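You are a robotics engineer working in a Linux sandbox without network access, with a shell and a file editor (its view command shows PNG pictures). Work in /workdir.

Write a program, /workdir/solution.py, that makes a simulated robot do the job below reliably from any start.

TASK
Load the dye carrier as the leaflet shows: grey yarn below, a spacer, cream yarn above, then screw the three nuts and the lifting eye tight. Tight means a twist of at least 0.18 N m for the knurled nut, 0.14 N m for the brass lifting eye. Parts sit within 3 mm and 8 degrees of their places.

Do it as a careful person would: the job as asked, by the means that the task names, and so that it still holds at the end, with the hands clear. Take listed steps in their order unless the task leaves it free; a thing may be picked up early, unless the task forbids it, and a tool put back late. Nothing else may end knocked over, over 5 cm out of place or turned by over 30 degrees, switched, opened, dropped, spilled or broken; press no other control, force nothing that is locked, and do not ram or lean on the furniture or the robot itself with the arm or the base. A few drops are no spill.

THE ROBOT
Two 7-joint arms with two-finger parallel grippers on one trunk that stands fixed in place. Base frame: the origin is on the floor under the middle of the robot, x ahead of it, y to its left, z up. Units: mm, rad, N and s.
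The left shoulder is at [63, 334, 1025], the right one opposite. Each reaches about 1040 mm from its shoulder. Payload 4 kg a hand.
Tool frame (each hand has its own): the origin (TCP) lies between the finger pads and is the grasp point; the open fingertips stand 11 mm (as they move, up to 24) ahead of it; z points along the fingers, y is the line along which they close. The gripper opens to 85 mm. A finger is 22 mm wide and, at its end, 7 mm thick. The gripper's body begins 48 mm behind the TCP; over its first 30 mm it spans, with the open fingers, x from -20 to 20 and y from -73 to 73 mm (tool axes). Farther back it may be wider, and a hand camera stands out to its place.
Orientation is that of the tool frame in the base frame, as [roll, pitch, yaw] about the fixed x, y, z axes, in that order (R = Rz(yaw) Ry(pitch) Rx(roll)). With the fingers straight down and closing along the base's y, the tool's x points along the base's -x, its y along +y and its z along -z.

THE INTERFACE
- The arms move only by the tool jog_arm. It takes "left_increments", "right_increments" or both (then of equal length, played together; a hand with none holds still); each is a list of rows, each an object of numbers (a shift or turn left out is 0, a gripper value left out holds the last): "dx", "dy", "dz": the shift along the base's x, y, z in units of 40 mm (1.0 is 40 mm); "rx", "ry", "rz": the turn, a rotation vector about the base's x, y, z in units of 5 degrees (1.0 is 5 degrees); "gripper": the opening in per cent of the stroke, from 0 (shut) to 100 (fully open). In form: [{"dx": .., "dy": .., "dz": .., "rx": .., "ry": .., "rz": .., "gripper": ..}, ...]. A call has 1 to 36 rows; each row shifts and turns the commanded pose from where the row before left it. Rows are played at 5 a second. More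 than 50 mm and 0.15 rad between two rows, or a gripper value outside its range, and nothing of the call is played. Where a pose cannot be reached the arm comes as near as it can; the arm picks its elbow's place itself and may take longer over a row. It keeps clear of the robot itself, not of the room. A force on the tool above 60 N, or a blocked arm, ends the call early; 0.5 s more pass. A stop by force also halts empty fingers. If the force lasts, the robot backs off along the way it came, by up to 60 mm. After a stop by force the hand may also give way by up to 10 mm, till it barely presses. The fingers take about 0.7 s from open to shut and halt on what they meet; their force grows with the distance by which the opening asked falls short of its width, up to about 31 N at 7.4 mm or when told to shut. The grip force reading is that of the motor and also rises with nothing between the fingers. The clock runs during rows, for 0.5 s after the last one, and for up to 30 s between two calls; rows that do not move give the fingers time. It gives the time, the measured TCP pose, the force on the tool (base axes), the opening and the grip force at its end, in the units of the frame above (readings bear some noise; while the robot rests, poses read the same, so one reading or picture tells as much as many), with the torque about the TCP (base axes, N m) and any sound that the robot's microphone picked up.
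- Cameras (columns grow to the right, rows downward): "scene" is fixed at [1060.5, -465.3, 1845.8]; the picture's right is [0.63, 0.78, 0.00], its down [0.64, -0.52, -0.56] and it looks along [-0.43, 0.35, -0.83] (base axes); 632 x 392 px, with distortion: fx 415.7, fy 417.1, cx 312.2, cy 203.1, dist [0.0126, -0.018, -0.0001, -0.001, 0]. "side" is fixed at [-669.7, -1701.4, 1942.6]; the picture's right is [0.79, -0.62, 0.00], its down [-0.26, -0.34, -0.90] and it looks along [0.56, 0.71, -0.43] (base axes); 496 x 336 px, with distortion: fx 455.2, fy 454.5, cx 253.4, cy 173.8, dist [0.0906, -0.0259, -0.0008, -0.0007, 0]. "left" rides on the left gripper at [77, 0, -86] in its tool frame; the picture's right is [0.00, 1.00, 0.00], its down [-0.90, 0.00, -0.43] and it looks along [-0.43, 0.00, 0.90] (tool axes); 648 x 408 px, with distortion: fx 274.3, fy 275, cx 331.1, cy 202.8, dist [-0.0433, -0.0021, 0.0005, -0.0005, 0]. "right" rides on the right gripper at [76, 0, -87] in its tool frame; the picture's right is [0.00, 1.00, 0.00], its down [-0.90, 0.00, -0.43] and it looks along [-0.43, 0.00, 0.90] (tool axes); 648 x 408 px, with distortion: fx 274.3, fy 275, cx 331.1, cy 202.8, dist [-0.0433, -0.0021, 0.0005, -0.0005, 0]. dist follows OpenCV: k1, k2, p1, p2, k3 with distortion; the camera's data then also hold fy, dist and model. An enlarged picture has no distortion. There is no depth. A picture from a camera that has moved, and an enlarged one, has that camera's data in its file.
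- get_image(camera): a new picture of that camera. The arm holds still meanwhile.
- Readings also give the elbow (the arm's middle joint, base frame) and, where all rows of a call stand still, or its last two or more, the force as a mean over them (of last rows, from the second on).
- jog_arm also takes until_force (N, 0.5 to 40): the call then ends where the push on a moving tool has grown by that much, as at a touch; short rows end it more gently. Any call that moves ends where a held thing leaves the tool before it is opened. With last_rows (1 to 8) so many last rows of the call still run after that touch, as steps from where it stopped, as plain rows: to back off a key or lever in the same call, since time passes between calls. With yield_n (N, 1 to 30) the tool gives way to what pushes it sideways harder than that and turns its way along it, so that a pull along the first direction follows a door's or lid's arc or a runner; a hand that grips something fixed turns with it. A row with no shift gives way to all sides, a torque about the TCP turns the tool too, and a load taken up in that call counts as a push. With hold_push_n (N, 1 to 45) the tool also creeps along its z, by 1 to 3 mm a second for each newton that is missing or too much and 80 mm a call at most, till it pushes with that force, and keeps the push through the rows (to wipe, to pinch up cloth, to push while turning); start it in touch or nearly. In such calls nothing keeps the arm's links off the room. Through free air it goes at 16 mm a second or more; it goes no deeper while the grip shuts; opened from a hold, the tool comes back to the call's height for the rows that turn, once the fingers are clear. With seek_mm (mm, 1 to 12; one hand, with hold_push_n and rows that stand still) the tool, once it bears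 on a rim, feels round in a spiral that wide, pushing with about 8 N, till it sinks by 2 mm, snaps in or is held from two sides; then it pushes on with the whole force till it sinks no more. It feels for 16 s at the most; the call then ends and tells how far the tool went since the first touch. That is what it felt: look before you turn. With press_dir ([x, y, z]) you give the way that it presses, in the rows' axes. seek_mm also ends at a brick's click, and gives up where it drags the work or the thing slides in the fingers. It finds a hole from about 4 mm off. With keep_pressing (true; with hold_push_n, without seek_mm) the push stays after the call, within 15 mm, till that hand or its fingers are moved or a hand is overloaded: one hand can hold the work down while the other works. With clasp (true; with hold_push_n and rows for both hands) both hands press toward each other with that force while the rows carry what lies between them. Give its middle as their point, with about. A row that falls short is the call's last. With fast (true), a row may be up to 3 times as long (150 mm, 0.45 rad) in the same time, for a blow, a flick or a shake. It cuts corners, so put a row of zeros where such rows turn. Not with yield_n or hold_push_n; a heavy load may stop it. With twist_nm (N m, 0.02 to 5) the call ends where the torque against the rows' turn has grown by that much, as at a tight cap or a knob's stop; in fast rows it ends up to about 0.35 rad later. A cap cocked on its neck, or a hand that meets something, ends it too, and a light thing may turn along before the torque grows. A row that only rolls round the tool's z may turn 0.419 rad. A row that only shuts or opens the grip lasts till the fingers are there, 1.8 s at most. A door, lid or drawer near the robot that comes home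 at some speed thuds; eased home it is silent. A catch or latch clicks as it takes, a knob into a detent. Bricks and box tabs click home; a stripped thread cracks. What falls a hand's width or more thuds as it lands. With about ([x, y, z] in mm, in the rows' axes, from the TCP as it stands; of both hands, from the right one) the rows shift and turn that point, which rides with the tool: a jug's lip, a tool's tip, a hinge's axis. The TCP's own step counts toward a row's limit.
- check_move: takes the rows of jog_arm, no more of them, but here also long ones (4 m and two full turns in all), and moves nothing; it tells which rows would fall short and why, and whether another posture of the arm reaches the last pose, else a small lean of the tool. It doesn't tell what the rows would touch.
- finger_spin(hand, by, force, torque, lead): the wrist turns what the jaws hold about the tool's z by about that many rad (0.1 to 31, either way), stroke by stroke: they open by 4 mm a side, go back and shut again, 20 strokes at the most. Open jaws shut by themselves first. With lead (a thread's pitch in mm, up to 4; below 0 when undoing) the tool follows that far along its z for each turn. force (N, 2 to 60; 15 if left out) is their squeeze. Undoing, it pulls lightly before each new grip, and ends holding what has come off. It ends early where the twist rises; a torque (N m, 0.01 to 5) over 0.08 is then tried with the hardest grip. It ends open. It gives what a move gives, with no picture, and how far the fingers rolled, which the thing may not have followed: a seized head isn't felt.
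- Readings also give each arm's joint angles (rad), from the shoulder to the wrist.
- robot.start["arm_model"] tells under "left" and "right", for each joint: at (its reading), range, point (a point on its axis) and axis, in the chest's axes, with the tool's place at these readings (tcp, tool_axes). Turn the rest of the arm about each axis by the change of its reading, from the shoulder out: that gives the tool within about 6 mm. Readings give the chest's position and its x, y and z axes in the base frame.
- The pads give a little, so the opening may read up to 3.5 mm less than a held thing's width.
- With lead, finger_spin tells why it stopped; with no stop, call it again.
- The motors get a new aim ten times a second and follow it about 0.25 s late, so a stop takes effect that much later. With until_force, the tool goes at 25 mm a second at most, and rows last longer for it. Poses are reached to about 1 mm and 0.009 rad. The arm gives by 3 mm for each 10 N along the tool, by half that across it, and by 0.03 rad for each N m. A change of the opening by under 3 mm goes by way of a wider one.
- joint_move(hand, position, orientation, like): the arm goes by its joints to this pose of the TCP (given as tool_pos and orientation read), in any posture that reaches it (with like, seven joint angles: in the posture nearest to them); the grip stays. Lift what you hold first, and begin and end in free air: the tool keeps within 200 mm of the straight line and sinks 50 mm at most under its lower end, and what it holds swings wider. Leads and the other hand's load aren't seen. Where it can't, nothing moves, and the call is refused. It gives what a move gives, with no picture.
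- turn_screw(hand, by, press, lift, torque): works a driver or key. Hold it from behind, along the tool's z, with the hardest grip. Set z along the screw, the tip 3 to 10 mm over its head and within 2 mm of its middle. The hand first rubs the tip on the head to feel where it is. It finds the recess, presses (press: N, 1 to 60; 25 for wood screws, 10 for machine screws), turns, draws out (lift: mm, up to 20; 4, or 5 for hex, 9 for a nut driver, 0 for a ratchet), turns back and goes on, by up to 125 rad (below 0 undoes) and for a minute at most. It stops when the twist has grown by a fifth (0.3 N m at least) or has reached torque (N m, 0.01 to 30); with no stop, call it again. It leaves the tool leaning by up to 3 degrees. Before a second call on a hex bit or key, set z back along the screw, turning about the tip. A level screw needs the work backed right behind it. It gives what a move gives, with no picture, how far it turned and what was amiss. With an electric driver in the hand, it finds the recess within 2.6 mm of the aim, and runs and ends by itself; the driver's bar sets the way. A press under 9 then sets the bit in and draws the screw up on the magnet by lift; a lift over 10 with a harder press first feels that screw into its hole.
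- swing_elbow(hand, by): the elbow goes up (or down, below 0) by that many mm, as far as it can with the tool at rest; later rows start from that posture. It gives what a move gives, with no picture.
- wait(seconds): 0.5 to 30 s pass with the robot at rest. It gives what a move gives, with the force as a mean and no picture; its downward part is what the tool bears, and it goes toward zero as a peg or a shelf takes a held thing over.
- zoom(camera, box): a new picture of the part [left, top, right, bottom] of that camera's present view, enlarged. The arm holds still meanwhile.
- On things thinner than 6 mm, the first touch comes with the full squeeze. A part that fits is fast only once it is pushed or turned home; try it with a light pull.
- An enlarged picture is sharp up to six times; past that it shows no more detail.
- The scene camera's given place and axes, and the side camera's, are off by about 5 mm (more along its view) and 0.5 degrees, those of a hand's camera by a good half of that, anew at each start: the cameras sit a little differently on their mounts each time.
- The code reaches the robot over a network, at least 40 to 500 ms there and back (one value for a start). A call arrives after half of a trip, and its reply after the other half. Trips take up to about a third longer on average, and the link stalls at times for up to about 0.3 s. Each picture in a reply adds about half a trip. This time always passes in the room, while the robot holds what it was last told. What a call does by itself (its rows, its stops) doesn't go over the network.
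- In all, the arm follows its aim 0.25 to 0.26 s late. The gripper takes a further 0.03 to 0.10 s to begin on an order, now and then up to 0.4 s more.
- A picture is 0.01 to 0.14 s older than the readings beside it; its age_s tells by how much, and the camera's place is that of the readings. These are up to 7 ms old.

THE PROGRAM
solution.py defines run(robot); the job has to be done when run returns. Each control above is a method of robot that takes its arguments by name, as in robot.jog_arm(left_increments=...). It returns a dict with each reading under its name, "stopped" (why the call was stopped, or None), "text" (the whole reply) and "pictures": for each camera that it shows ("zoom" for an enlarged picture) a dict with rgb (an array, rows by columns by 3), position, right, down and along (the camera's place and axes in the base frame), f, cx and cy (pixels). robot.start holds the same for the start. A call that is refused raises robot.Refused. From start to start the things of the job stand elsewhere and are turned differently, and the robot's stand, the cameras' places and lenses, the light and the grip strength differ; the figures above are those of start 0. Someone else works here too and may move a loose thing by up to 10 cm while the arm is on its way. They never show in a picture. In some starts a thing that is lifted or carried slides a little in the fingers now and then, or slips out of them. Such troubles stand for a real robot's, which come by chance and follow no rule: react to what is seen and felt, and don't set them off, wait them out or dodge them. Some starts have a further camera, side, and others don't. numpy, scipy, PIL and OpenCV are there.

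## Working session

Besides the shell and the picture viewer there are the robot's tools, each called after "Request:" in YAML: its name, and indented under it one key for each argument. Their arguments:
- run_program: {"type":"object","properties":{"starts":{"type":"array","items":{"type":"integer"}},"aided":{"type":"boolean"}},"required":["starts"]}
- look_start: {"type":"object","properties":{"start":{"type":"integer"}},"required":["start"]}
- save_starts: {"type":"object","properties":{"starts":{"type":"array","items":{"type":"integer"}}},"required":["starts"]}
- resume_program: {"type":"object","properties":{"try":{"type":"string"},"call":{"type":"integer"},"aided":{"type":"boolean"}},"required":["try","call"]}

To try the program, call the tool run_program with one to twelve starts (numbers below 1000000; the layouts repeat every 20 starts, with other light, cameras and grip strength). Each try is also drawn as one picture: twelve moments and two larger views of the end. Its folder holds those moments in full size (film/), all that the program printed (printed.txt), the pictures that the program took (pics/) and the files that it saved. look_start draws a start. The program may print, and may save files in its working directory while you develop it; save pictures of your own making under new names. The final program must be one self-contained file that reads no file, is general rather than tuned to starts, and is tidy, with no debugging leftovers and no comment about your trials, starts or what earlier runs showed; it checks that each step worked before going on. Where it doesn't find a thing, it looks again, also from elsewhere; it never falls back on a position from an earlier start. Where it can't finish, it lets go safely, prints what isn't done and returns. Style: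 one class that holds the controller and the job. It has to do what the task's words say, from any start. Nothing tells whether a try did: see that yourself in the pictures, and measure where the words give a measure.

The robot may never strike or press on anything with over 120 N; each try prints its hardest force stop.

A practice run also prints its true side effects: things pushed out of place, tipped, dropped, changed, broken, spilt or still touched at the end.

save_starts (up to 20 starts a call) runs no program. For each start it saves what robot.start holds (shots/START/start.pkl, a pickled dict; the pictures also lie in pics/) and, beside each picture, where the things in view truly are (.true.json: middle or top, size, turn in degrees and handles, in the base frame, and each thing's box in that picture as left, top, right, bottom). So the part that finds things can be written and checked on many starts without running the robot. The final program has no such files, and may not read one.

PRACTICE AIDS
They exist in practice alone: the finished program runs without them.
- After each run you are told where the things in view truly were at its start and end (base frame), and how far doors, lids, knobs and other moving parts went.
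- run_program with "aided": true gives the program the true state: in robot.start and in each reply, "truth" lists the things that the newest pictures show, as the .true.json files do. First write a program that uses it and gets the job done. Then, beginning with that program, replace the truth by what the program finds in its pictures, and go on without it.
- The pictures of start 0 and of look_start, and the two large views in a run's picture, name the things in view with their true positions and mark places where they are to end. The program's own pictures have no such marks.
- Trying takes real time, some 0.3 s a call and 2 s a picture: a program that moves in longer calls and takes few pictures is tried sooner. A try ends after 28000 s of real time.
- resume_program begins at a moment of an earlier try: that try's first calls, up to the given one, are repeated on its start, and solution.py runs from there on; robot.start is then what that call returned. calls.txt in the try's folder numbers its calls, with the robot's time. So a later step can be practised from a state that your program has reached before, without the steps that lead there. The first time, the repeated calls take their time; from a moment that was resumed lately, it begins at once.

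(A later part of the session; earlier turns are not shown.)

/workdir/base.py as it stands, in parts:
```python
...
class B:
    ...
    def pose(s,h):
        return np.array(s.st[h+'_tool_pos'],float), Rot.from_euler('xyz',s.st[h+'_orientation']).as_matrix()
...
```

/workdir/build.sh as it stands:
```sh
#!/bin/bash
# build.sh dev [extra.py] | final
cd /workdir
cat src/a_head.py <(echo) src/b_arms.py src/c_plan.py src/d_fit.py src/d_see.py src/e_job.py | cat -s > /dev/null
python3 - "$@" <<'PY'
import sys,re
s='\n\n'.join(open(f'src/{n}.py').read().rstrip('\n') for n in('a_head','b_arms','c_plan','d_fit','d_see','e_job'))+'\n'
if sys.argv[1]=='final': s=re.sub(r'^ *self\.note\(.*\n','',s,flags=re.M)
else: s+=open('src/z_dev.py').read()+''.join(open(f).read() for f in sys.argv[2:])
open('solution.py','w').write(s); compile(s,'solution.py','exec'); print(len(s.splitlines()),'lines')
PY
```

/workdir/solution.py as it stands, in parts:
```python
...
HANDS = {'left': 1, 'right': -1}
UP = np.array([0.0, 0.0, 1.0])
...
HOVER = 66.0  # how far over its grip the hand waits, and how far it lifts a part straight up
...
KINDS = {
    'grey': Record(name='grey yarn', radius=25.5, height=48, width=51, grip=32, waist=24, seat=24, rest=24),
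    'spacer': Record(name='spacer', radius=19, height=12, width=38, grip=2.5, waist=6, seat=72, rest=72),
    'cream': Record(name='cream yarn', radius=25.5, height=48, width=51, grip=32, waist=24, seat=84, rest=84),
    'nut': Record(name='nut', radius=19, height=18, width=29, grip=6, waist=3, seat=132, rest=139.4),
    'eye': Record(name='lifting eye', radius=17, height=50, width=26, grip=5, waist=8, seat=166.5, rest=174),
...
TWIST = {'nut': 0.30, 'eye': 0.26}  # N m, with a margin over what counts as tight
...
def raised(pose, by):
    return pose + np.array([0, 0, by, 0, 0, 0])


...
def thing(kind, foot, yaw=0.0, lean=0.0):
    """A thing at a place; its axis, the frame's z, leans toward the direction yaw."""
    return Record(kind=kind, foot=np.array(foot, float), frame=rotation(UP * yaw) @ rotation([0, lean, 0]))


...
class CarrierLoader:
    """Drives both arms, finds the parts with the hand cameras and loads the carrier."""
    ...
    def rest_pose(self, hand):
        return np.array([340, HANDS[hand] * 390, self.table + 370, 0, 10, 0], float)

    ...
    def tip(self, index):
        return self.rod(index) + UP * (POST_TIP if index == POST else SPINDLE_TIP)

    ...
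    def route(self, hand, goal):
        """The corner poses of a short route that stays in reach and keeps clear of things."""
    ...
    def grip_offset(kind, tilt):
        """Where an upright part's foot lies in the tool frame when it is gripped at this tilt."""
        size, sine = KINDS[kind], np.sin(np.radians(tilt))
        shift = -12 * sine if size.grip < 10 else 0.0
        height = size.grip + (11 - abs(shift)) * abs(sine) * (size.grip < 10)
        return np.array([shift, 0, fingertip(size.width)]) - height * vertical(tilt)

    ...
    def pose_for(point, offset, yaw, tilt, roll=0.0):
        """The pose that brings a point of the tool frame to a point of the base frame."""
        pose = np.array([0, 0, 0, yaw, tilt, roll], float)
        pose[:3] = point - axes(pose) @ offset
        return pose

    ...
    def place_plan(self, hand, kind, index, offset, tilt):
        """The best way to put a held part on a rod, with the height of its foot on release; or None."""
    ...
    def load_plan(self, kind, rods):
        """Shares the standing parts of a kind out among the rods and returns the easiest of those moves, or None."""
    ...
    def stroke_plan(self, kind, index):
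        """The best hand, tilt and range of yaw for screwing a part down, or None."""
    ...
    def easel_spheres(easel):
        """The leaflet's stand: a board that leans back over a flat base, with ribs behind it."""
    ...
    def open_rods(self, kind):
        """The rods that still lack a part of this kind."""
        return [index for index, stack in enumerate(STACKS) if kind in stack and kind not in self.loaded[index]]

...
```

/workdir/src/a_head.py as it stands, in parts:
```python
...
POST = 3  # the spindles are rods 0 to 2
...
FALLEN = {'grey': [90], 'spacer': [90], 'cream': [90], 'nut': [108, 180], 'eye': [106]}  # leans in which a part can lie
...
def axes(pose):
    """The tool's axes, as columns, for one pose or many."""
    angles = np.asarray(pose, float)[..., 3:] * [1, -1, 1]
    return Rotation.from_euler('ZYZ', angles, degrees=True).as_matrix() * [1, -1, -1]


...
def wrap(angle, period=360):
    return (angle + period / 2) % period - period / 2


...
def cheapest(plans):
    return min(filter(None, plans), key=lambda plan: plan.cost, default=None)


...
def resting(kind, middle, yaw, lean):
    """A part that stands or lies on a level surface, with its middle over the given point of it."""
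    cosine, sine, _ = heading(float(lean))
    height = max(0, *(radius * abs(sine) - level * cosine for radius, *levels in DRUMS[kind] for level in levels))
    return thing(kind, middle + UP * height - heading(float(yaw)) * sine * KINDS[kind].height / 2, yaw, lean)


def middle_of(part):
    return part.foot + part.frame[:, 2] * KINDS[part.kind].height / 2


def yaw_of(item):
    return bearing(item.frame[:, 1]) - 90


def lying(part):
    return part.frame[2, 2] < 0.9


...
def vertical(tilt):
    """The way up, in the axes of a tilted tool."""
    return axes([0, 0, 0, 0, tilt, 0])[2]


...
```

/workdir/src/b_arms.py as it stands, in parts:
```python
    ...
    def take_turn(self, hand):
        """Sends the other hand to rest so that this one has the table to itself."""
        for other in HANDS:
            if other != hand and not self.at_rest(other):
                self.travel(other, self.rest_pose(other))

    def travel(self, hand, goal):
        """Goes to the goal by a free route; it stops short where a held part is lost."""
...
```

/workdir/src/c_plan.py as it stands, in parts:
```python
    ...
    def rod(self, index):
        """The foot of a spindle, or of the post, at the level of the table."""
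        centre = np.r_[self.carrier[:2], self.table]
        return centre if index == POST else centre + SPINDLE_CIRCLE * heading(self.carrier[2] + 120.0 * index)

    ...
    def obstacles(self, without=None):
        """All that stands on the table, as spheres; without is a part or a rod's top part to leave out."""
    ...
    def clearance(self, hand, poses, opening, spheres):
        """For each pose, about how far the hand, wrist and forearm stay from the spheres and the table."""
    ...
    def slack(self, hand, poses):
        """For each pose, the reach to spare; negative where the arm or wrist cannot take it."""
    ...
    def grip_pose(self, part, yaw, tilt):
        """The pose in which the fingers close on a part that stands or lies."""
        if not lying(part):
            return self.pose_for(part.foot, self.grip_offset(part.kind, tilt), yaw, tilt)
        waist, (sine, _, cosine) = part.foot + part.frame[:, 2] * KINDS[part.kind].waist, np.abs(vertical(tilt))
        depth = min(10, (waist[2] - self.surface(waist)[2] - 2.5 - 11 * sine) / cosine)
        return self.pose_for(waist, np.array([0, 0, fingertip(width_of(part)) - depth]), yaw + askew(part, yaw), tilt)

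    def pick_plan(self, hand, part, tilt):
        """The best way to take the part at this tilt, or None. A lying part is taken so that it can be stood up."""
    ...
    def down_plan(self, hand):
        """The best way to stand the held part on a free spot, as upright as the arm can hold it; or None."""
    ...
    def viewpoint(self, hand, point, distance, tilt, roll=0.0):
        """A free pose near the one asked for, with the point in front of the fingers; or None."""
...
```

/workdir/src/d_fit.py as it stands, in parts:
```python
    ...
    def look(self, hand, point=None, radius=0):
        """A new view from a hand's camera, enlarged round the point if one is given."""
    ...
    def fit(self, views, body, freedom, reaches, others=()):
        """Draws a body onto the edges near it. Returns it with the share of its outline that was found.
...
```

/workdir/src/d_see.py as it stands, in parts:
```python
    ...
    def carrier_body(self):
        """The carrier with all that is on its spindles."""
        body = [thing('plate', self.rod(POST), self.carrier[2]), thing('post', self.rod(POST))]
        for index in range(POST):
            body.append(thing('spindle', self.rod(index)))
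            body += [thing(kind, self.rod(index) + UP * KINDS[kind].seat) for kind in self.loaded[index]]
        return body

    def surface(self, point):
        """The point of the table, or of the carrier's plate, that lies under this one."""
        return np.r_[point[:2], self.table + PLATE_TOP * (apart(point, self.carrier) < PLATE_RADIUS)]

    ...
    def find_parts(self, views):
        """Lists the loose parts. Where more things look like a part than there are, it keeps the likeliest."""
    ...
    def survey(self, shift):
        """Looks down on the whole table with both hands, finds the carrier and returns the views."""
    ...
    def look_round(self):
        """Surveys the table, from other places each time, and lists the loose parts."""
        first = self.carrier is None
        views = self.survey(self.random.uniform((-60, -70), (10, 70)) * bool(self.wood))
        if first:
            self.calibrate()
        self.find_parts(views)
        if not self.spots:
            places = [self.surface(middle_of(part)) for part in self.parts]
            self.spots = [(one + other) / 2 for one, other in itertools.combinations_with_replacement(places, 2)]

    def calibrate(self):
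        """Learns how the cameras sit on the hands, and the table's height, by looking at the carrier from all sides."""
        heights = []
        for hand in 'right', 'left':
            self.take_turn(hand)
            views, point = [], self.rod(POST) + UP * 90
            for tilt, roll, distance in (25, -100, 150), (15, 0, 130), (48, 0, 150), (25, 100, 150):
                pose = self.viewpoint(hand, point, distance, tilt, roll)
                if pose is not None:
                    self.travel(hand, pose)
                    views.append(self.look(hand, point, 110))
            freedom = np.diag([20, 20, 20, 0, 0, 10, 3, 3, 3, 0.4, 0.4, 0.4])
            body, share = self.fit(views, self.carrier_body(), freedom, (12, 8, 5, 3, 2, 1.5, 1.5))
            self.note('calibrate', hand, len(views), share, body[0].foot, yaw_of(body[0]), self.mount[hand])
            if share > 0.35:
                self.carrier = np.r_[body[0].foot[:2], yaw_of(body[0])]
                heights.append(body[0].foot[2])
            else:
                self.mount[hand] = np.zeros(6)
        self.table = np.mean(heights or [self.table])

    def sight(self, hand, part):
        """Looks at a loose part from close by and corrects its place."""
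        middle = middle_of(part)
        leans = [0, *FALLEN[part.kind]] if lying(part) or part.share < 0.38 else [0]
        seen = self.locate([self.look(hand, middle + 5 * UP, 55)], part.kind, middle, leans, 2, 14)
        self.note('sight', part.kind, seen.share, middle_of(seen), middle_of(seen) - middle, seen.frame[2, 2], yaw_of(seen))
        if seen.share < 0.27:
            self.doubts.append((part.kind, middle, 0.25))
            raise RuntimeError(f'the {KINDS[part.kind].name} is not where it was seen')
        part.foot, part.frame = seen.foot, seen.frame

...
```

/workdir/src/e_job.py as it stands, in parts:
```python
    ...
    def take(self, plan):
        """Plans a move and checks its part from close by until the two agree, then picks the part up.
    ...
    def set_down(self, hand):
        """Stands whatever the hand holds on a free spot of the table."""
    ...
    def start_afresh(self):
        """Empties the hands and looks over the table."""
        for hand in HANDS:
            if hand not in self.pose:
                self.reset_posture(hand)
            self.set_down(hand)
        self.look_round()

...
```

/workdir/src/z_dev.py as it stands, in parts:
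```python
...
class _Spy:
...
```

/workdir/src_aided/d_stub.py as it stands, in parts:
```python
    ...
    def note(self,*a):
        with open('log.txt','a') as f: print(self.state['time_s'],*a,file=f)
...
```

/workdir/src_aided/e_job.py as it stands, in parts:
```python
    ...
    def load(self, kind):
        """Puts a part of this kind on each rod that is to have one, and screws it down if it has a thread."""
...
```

```bash
cd /workdir; wc -l src/*.py; grep -n "^    def \|^def " solution.py | awk '{print $2,$3}' | sed 's/(.*//' | awk '{print $NF}' | sort | uniq -d
cat > plantest.py <<'EOF'
import pickle,json,glob,sys,time,numpy as np
src=''.join(open(f'src/{n}.py').read()+'\n' for n in('a_head','b_arms','c_plan','d_fit','d_see','e_job'))
exec(src)
CarrierLoader.note=lambda *a:None
class R: pass
KN={'grey':'grey','cream':'cream','orange':'spacer','knurled':'nut','brass':'eye'}
def layout(s):
    T={}
    for f in glob.glob(f'shots/{s}/pics/*.true.json'):
        for x in json.load(open(f))['things']:
            if 'size' in x: T[(x['name'],tuple(x['centre']))]=x
    try:
        for x in json.load(open(f'runs/008_start{s}/log.json'))['truth']: T[(x['name'],tuple(x['centre']))]=x
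    except Exception: pass
    return list(T.values())
def setup(s):
    r=R(); r.start=pickle.load(open(f'shots/{s}/start.pkl','rb')); J=CarrierLoader(r); T=layout(s)
    C=[t for t in T if t['name']=='dye carrier']; C=C[0]['centre'] if C else [660,-70]
    J.carrier=np.array([C[0],C[1],0.]); L=[t for t in T if t['name']=='leaflet']
    l,yaw=(L[0]['centre'],L[0]['yaw']) if L else ([C[0]-50,C[1]+600],-90)
    J.easel=J.easel_spheres(thing('easel',[l[0],l[1],850.],yaw+90))
    for t in T:
        if t['name'].split()[-1] in('package','spacer','nut','eye'):
            J.parts.append(thing(KN[t['name'].split()[0]],[*t['centre'][:2],850.],t['yaw']+90))
    P=[p.foot for p in J.parts]; J.spots=[(a+b)/2 for a,b in itertools.combinations_with_replacement(P,2)]
    J.pose={h:J.rest_pose(h) for h in HANDS}; J.state=dict(J.state); return J
if __name__=='__main__':
  for s in map(int,sys.argv[1:]):
    J=setup(s); t0=time.time(); o=f'{s} {J.carrier[:2]} n{len(J.parts)}:'
    for k in KINDS:
        o+=f' |{k[0]}'
        while J.open_rods(k):
            m=J.load_plan(k,J.open_rods(k))
            if not m: o+=' NONE'; [J.loaded[i].append(k) for i in J.open_rods(k)]; break
            h=m.hand; tilt=m.pose[4]; off=J.grip_offset(k,tilt); J.state[h+'_gripper_width']=KINDS[k].width+16
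            for oh in HANDS:
                if oh!=h: J.pose[oh]=J.rest_pose(oh)
            hov=raised(m.pose,HOVER); n1=n2='X'
            try: n1=len(J.route(h,hov))
            except RuntimeError: pass
            J.pose[h]=hov
            J.parts=[p for p in J.parts if p is not m.part]; m.part.offset=off; m.part.tilt=tilt; J.held[h]=m.part; J.state[h+'_gripper_width']=KINDS[k].width
            pl=J.place_plan(h,k,m.rod,off,tilt); g=J.pose_for(J.tip(m.rod)+UP*14,off,pl.yaw,tilt)
            try: n2=len(J.route(h,g))
            except RuntimeError: pass
            J.pose[h]=raised(g,20); J.held[h]=None
            o+=f' {h[0]}{m.rod}t{tilt:.0f}d{pl.release-KINDS[k].rest:.0f}'+f'[{n1}{n2}]'*('X' in f'{n1}{n2}')
            J.loaded[m.rod].append(k)
            if k in TWIST:
                p=J.stroke_plan(k,m.rod)
                o+=f'({p.hand[0]}t{p.tilt},{p.high-p.low:.0f})' if p else '(NONE)'
    print(o,f'{time.time()-t0:.0f}s',flush=True)
EOF
nproc; seq 0 19 | OMP_NUM_THREADS=1 xargs -P 4 -n 5 python3 plantest.py 2>&1 | sort -n
```

```text
  260 src/a_head.py
  106 src/b_arms.py
  293 src/c_plan.py
  125 src/d_fit.py
  234 src/d_see.py
   72 src/d_stub.py
  284 src/e_job.py
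   35 src/z_dev.py
 1409 total
__init__
run
2
0 [ 660. -170.] n13: |g l1t36d0 r2t29d0 r0t8d36 |s l1t22d4 r2t22d4 r0t8d16 |c r2t0d0 r1t8d0 r0t15d0 |n r2t0d0(rt0,115) r1t0d0(rt0,110) r0t8d0(rt8,90) |e r3t8d0(rt8,110) 79s
1 [ 660. -170.] n13: |g r2t29d0 l1t36d0 r0t8d36 |s r1t0d8 r0t8d16 r2t15d4 |c r2t0d0 r0t15d0 r1t22d0 |n r2t0d0(rt0,115) r1t0d0(rt0,110) r0t8d0(rt8,90) |e r3t8d0(rt8,110) 85s
2 [ 610. -120.] n13: |g l1t29d0 l2t36d0 r0t-10d36 |s r2t0d8 l1t8d8 r0t8d12 |c r2t0d0 r1t0d0 r0t8d0 |n r2t0d0(rt0,115) r1t8d0(rt0,110) r0t8d0(rt0,110) |e l3t22d0(rt0,110) 111s
3 [560. -70.] n13: |g l1t29d0 r2t29d0 r0t0d28 |s l1t0d8 r0t0d8 l2t29d8 |c r2t0d0 r0t0d0 r1t0d0 |n r2t0d0(rt0,110) r0t0d0(rt0,110) r1t0d0(rt0,110) |e r3t0d0(rt0,110) 100s
4 [ 610. -170.] n13: |g l1t29d0 r2t29d0 r0t0d28 |s r2t0d8 r0t0d8 l1t15d8 |c r2t0d0 r0t8d0 r1t0d0 |n r0t0d0(rt0,110) r2t0d0(rt0,115) r1t15d0(rt0,115) |e r3t0d0(rt0,110) 77s
5 [610. -20.] n13: |g l1t29d0 l2t36d0 l0t15d40 |s l1t0d8 r0t8d12 l2t8d8 |c r2t0d0 r1t8d0 r0t15d0 |n r2t0d0(rt0,115) l1t0d0(lt0,110) r0t15d0(rt15,80) |e r3t8d0(rt8,110) 83s
6 [610. -20.] n13: |g l1t29d0 r2t29d0 l0t15d40 |s l1t0d8 l2t8d8 r0t8d12 |c r2t0d0 r1t8d0 r0t15d0 |n r2t0d0(rt0,115) l1t0d0(lt0,110) r0t15d0(rt15,80) |e r3t8d0(rt8,110) 89s
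7 [660. -70.] n13: |g l1t29d0 r2t29d0 r0t15d40 |s r2t0d8 l1t15d4 r0t15d20 |c r2t0d0 r1t8d0 r0t15d0 |n r2t0d0(rt0,110) r1t8d0(lt29,140) r0t15d0(rt15,70) |e r3t8d0(rt15,110) 101s
8 [ 560. -120.] n13: |g l1t29d0 l2t36d0 r0t29d0 |s r0t0d8 l1t0d8 r2t8d8 |c r2t0d0 r0t0d0 r1t0d0 |n r1t0d0(rt0,110) r0t0d0(rt0,115) r2t0d0(rt0,110) |e r3t36d0(rt0,110) 98s
9 [ 610. -120.] n13: |g l1t29d0 l2t36d0 r0t8d36 |s r0t0d8 r2t15d8 l1t-10d8 |c r1t0d0 r2t0d0 r0t8d0 |n r2t0d0(rt0,115) r1t0d0(rt0,110) r0t8d0(rt0,110) |e r3t8d0(rt0,110) 76s
10 [610. -70.] n13: |g l1t29d0 l2t36d0 r0t8d36 |s l1t8d8 r2t0d8 r0t8d12 |c r2t0d0 r1t0d0 r0t8d0 |n r2t0d0(rt0,115) r0t8d0(rt8,95) l1t8d0(lt0,115) |e r3t0d0(rt0,110) 86s
11 [660.  30.] n13: |g l2t36d0 l1t29d0 l0t15d40 |s l1t8d8 r2t8d8 l0t15d20 |c r2t8d0 r1t22d0 r0t22d16 |n r2t8d0(rt8,110) r1t15d0(lt0,115) r0t22d0(lt22,65) |e r3t22d0(rt29,110) 83s
12 [ 610. -120.] n13: |g r2t29d0 l1t29d0 r0t8d36 |s r2t0d8 l1t8d8 r0t0d8 |c r1t0d0 r2t0d0 r0t8d0 |n r2t0d0(rt0,115) r1t0d0(rt0,110) r0t8d0(rt0,110) |e r3t0d0(rt0,110) 116s
13 [610.  30.] n13: |g l1t29d0 l2t36d0 l0t8d36 |s l1t0d8 l0t8d12 l2t22d4 |c r2t0d0 l1t0d0 r0t15d0 |n r2t0d0(rt0,115) r1t8d0(lt0,115) r0t15d0(lt15,85) |e l3t15d0(lt8,110) 89s
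14 [610. -70.] n13: |g l1t29d0 l2t29d0 r0t8d36 |s l1t8d8 r0t8d12 l2t22d4 |c r2t0d0 r1t0d0 r0t8d0 |n r2t0d0(rt0,115) l1t8d0(lt0,115) r0t15d0(rt8,95) |e r3t8d0(rt0,110) 75s
15 [560. -20.] n13: |g l1t29d0 l2t36d0 l0t8d36 |s l0t8d12 l1t0d8 r2t8d8 |c r2t0d0 r0t8d0 r1t0d0 |n r2t0d0(rt0,110) l1t0d0(lt0,115) r0t8d0(rt0,110) |e r3t0d0(rt0,110) 87s
16 [560.  30.] n13: |g l2t29d0 l1t29d0 l0t8d36 |s l0t0d8 l1t0d8 l2t-20d4 |c r2t0d0 r0t8d0 r1t8d0 |n r1t0d0(rt0,110) r2t0d0(rt0,115) l0t0d0(lt0,115) |e l3t0d0(lt0,110) 108s
17 [ 610. -120.] n13: |g l1t29d0 r2t29d0 r0t8d36 |s l1t8d8 r2t0d8 r0t0d8 |c r1t0d0 r2t0d0 r0t8d0 |n r1t0d0(rt0,110) r0t8d0(rt0,110) r2t0d0(rt0,115) |e r3t0d0(rt0,110) 106s
18 [610. -20.] n13: |g l1t29d0 r2t29d0 l0t15d40 |s l1t0d8 r0t8d12 l2t8d8 |c r1t8d0 r2t0d0 r0t15d0 |n r2t0d0(rt0,115) l1t0d0(lt0,110) l0t15d0(lt15,70) |e r3t8d0(rt8,110) 82s
19 [660. -20.] n13: |g l1t29d0 l2t36d0 r0t15d44 |s l1t8d8 l2t22d4 r0t15d20 |c r2t8d0 r1t15d0 r0t15d0 |n r2t8d0(rt0,110) l1t8d0(lt8,110) r0t22d0(rt22,60) |e l3t15d0(lt29,110) 68s
```

```bash
cd /workdir; echo "CAP = 200" > /tmp/x.py; ./build.sh dev /tmp/x.py
```

```text
1338 lines
```

Request:
run_program:
  starts: [4,9]
  aided: true

```text
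start 4: the program ran to its end; ended at 201 s after 112 calls; force stops 0; side effects: none; picture: runs/014_start4/film.png
truly, at the start (base frame, mm): grey yarn package middle [559.0, 8.0, 874.0], turned -49.0 degrees; cream yarn package middle [477.0, -85.0, 874.0], turned 89.0 degrees; orange spacer middle [481.0, 106.0, 856.0], turned 4.0 degrees; grey yarn package middle [659.0, -20.0, 874.0], turned 31.0 degrees; cream yarn package middle [643.0, -470.0, 874.0], turned 3.0 degrees; orange spacer middle [473.0, 0.0, 856.0], turned -51.0 degrees; grey yarn package middle [686.0, 139.0, 874.0], turned 179.0 degrees; cream yarn package middle [541.0, -535.0, 874.0], turned 144.0 degrees; orange spacer middle [611.0, 137.0, 856.0], turned -157.0 degrees; knurled nut middle [511.0, -430.0, 859.0], turned -111.0 degrees; knurled nut middle [783.0, -219.0, 859.0], turned -72.0 degrees; knurled nut middle [541.0, -323.0, 859.0], turned -84.0 degrees; brass lifting eye middle [575.0, -445.0, 875.0], turned 90.0 degrees; dye carrier middle [610.0, -170.0, 939.0], turned -90.0 degrees
truly, at the end (base frame, mm): grey yarn package middle [661.0, -171.0, 898.0], turned -66.0 degrees; cream yarn package middle [477.0, -85.0, 874.0], turned 89.0 degrees; orange spacer middle [481.0, 106.0, 856.0], turned 4.0 degrees; grey yarn package middle [586.0, -213.0, 898.0], turned 36.0 degrees; cream yarn package middle [643.0, -470.0, 874.0], turned 3.0 degrees; orange spacer middle [585.0, -214.0, 928.0], turned -89.0 degrees; grey yarn package middle [585.0, -126.0, 898.0], turned 144.0 degrees; cream yarn package middle [541.0, -535.0, 874.0], turned 144.0 degrees; orange spacer middle [611.0, 137.0, 856.0], turned -157.0 degrees; knurled nut middle [511.0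, -430.0, 859.0], turned -111.0 degrees; knurled nut middle [783.0, -219.0, 859.0], turned -72.0 degrees; knurled nut middle [541.0, -323.0, 859.0], turned -84.0 degrees; brass lifting eye middle [575.0, -445.0, 875.0], turned 90.0 degrees; dye carrier middle [610.0, -170.0, 939.0], turned -90.0 degrees; navy yarn ball middle [806.0, -24.0, 873.0], turned -173.0 degrees; yarn scale tare button middle [758.0, -511.0, 869.0], slid to -0.0 (shut 0.0, open 2.0)
truly, parts that move: yarn scale tare button slides from 0 (shut) to 2 (open) mm: -0 at the start, -0 to -0 on the way, -0 at the end
CAP ['put the spacer on spindle 1', 'put the cream yarn on spindle 1', 'put the nut on spindle 1', 'screw the nut on spindle 1 tight', 'put the spacer on spindle 2', 'put the cream yarn on spindle 2', 'put the nut on spindle 2', 'screw the nut on spindle 2 tight', 'put the spacer on spindle 3', 'put the cream yarn on spindle 3', 'put the nut on spindle 3', 'screw the nut on spindle 3 tight', 'put the lifting eye on the post', 'screw the lifting eye on the post tight']
time 201.1 cpu 28

start 9: the program ran to its end; ended at 201 s after 120 calls; force stops 0; side effects: none; picture: runs/014_start9/film.png
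truly, at the start (base frame, mm): grey yarn package middle [521.0, 14.0, 874.0], turned 175.0 degrees; cream yarn package middle [484.0, -474.0, 874.0], turned -102.0 degrees; orange spacer middle [771.0, -134.0, 856.0], turned 59.0 degrees; grey yarn package middle [607.0, 64.0, 874.0], turned 85.0 degrees; cream yarn package middle [753.0, -241.0, 874.0], turned -20.0 degrees; orange spacer middle [489.0, 92.0, 856.0], turned -12.0 degrees; grey yarn package middle [691.0, 191.0, 874.0], turned -178.0 degrees; cream yarn package middle [635.0, -448.0, 874.0], turned -18.0 degrees; orange spacer middle [587.0, 190.0, 856.0], turned -54.0 degrees; knurled nut middle [641.0, -559.0, 859.0], turned -33.0 degrees; knurled nut middle [625.0, -274.0, 859.0], turned -23.0 degrees; knurled nut middle [488.0, -317.0, 859.0], turned -68.0 degrees; brass lifting eye middle [494.0, -202.0, 875.0], turned 5.0 degrees; dye carrier middle [610.0, -120.0, 939.0], turned -90.0 degrees; navy yarn ball middle [806.0, 26.0, 873.0], turned -173.0 degrees; leaflet middle [533.0, 449.0, 983.0], turned -90.0 degrees
truly, at the end (base frame, mm): grey yarn package middle [659.0, -120.0, 898.0], turned 158.0 degrees; cream yarn package middle [484.0, -474.0, 874.0], turned -102.0 degrees; orange spacer middle [771.0, -134.0, 856.0], turned 59.0 degrees; grey yarn package middle [585.0, -78.0, 898.0], turned 83.0 degrees; cream yarn package middle [753.0, -241.0, 874.0], turned -20.0 degrees; orange spacer middle [660.0, -120.0, 928.0], turned -37.0 degrees; grey yarn package middle [586.0, -163.0, 898.0], turned 172.0 degrees; cream yarn package middle [635.0, -448.0, 874.0], turned -18.0 degrees; orange spacer middle [587.0, 190.0, 856.0], turned -54.0 degrees; knurled nut middle [641.0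, -559.0, 859.0], turned -33.0 degrees; knurled nut middle [625.0, -274.0, 859.0], turned -23.0 degrees; knurled nut middle [488.0, -317.0, 859.0], turned -68.0 degrees; brass lifting eye middle [494.0, -202.0, 875.0], turned 5.0 degrees; dye carrier middle [610.0, -120.0, 939.0], turned -90.0 degrees; navy yarn ball middle [806.0, 26.0, 873.0], turned -173.0 degrees; denim heather yarn cop middle [905.0, -15.0, 875.0], turned -70.0 degrees
truly, parts that move: yarn scale tare button slides from 0 (shut) to 2 (open) mm: -0 at the start, -0 to -0 on the way, -0 at the end
CAP ['put the cream yarn on spindle 1', 'put the nut on spindle 1', 'screw the nut on spindle 1 tight', 'put the spacer on spindle 2', 'put the cream yarn on spindle 2', 'put the nut on spindle 2', 'screw the nut on spindle 2 tight', 'put the spacer on spindle 3', 'put the cream yarn on spindle 3', 'put the nut on spindle 3', 'screw the nut on spindle 3 tight', 'put the lifting eye on the post', 'screw the lifting eye on the post tight']
time 200.9 cpu 31
```

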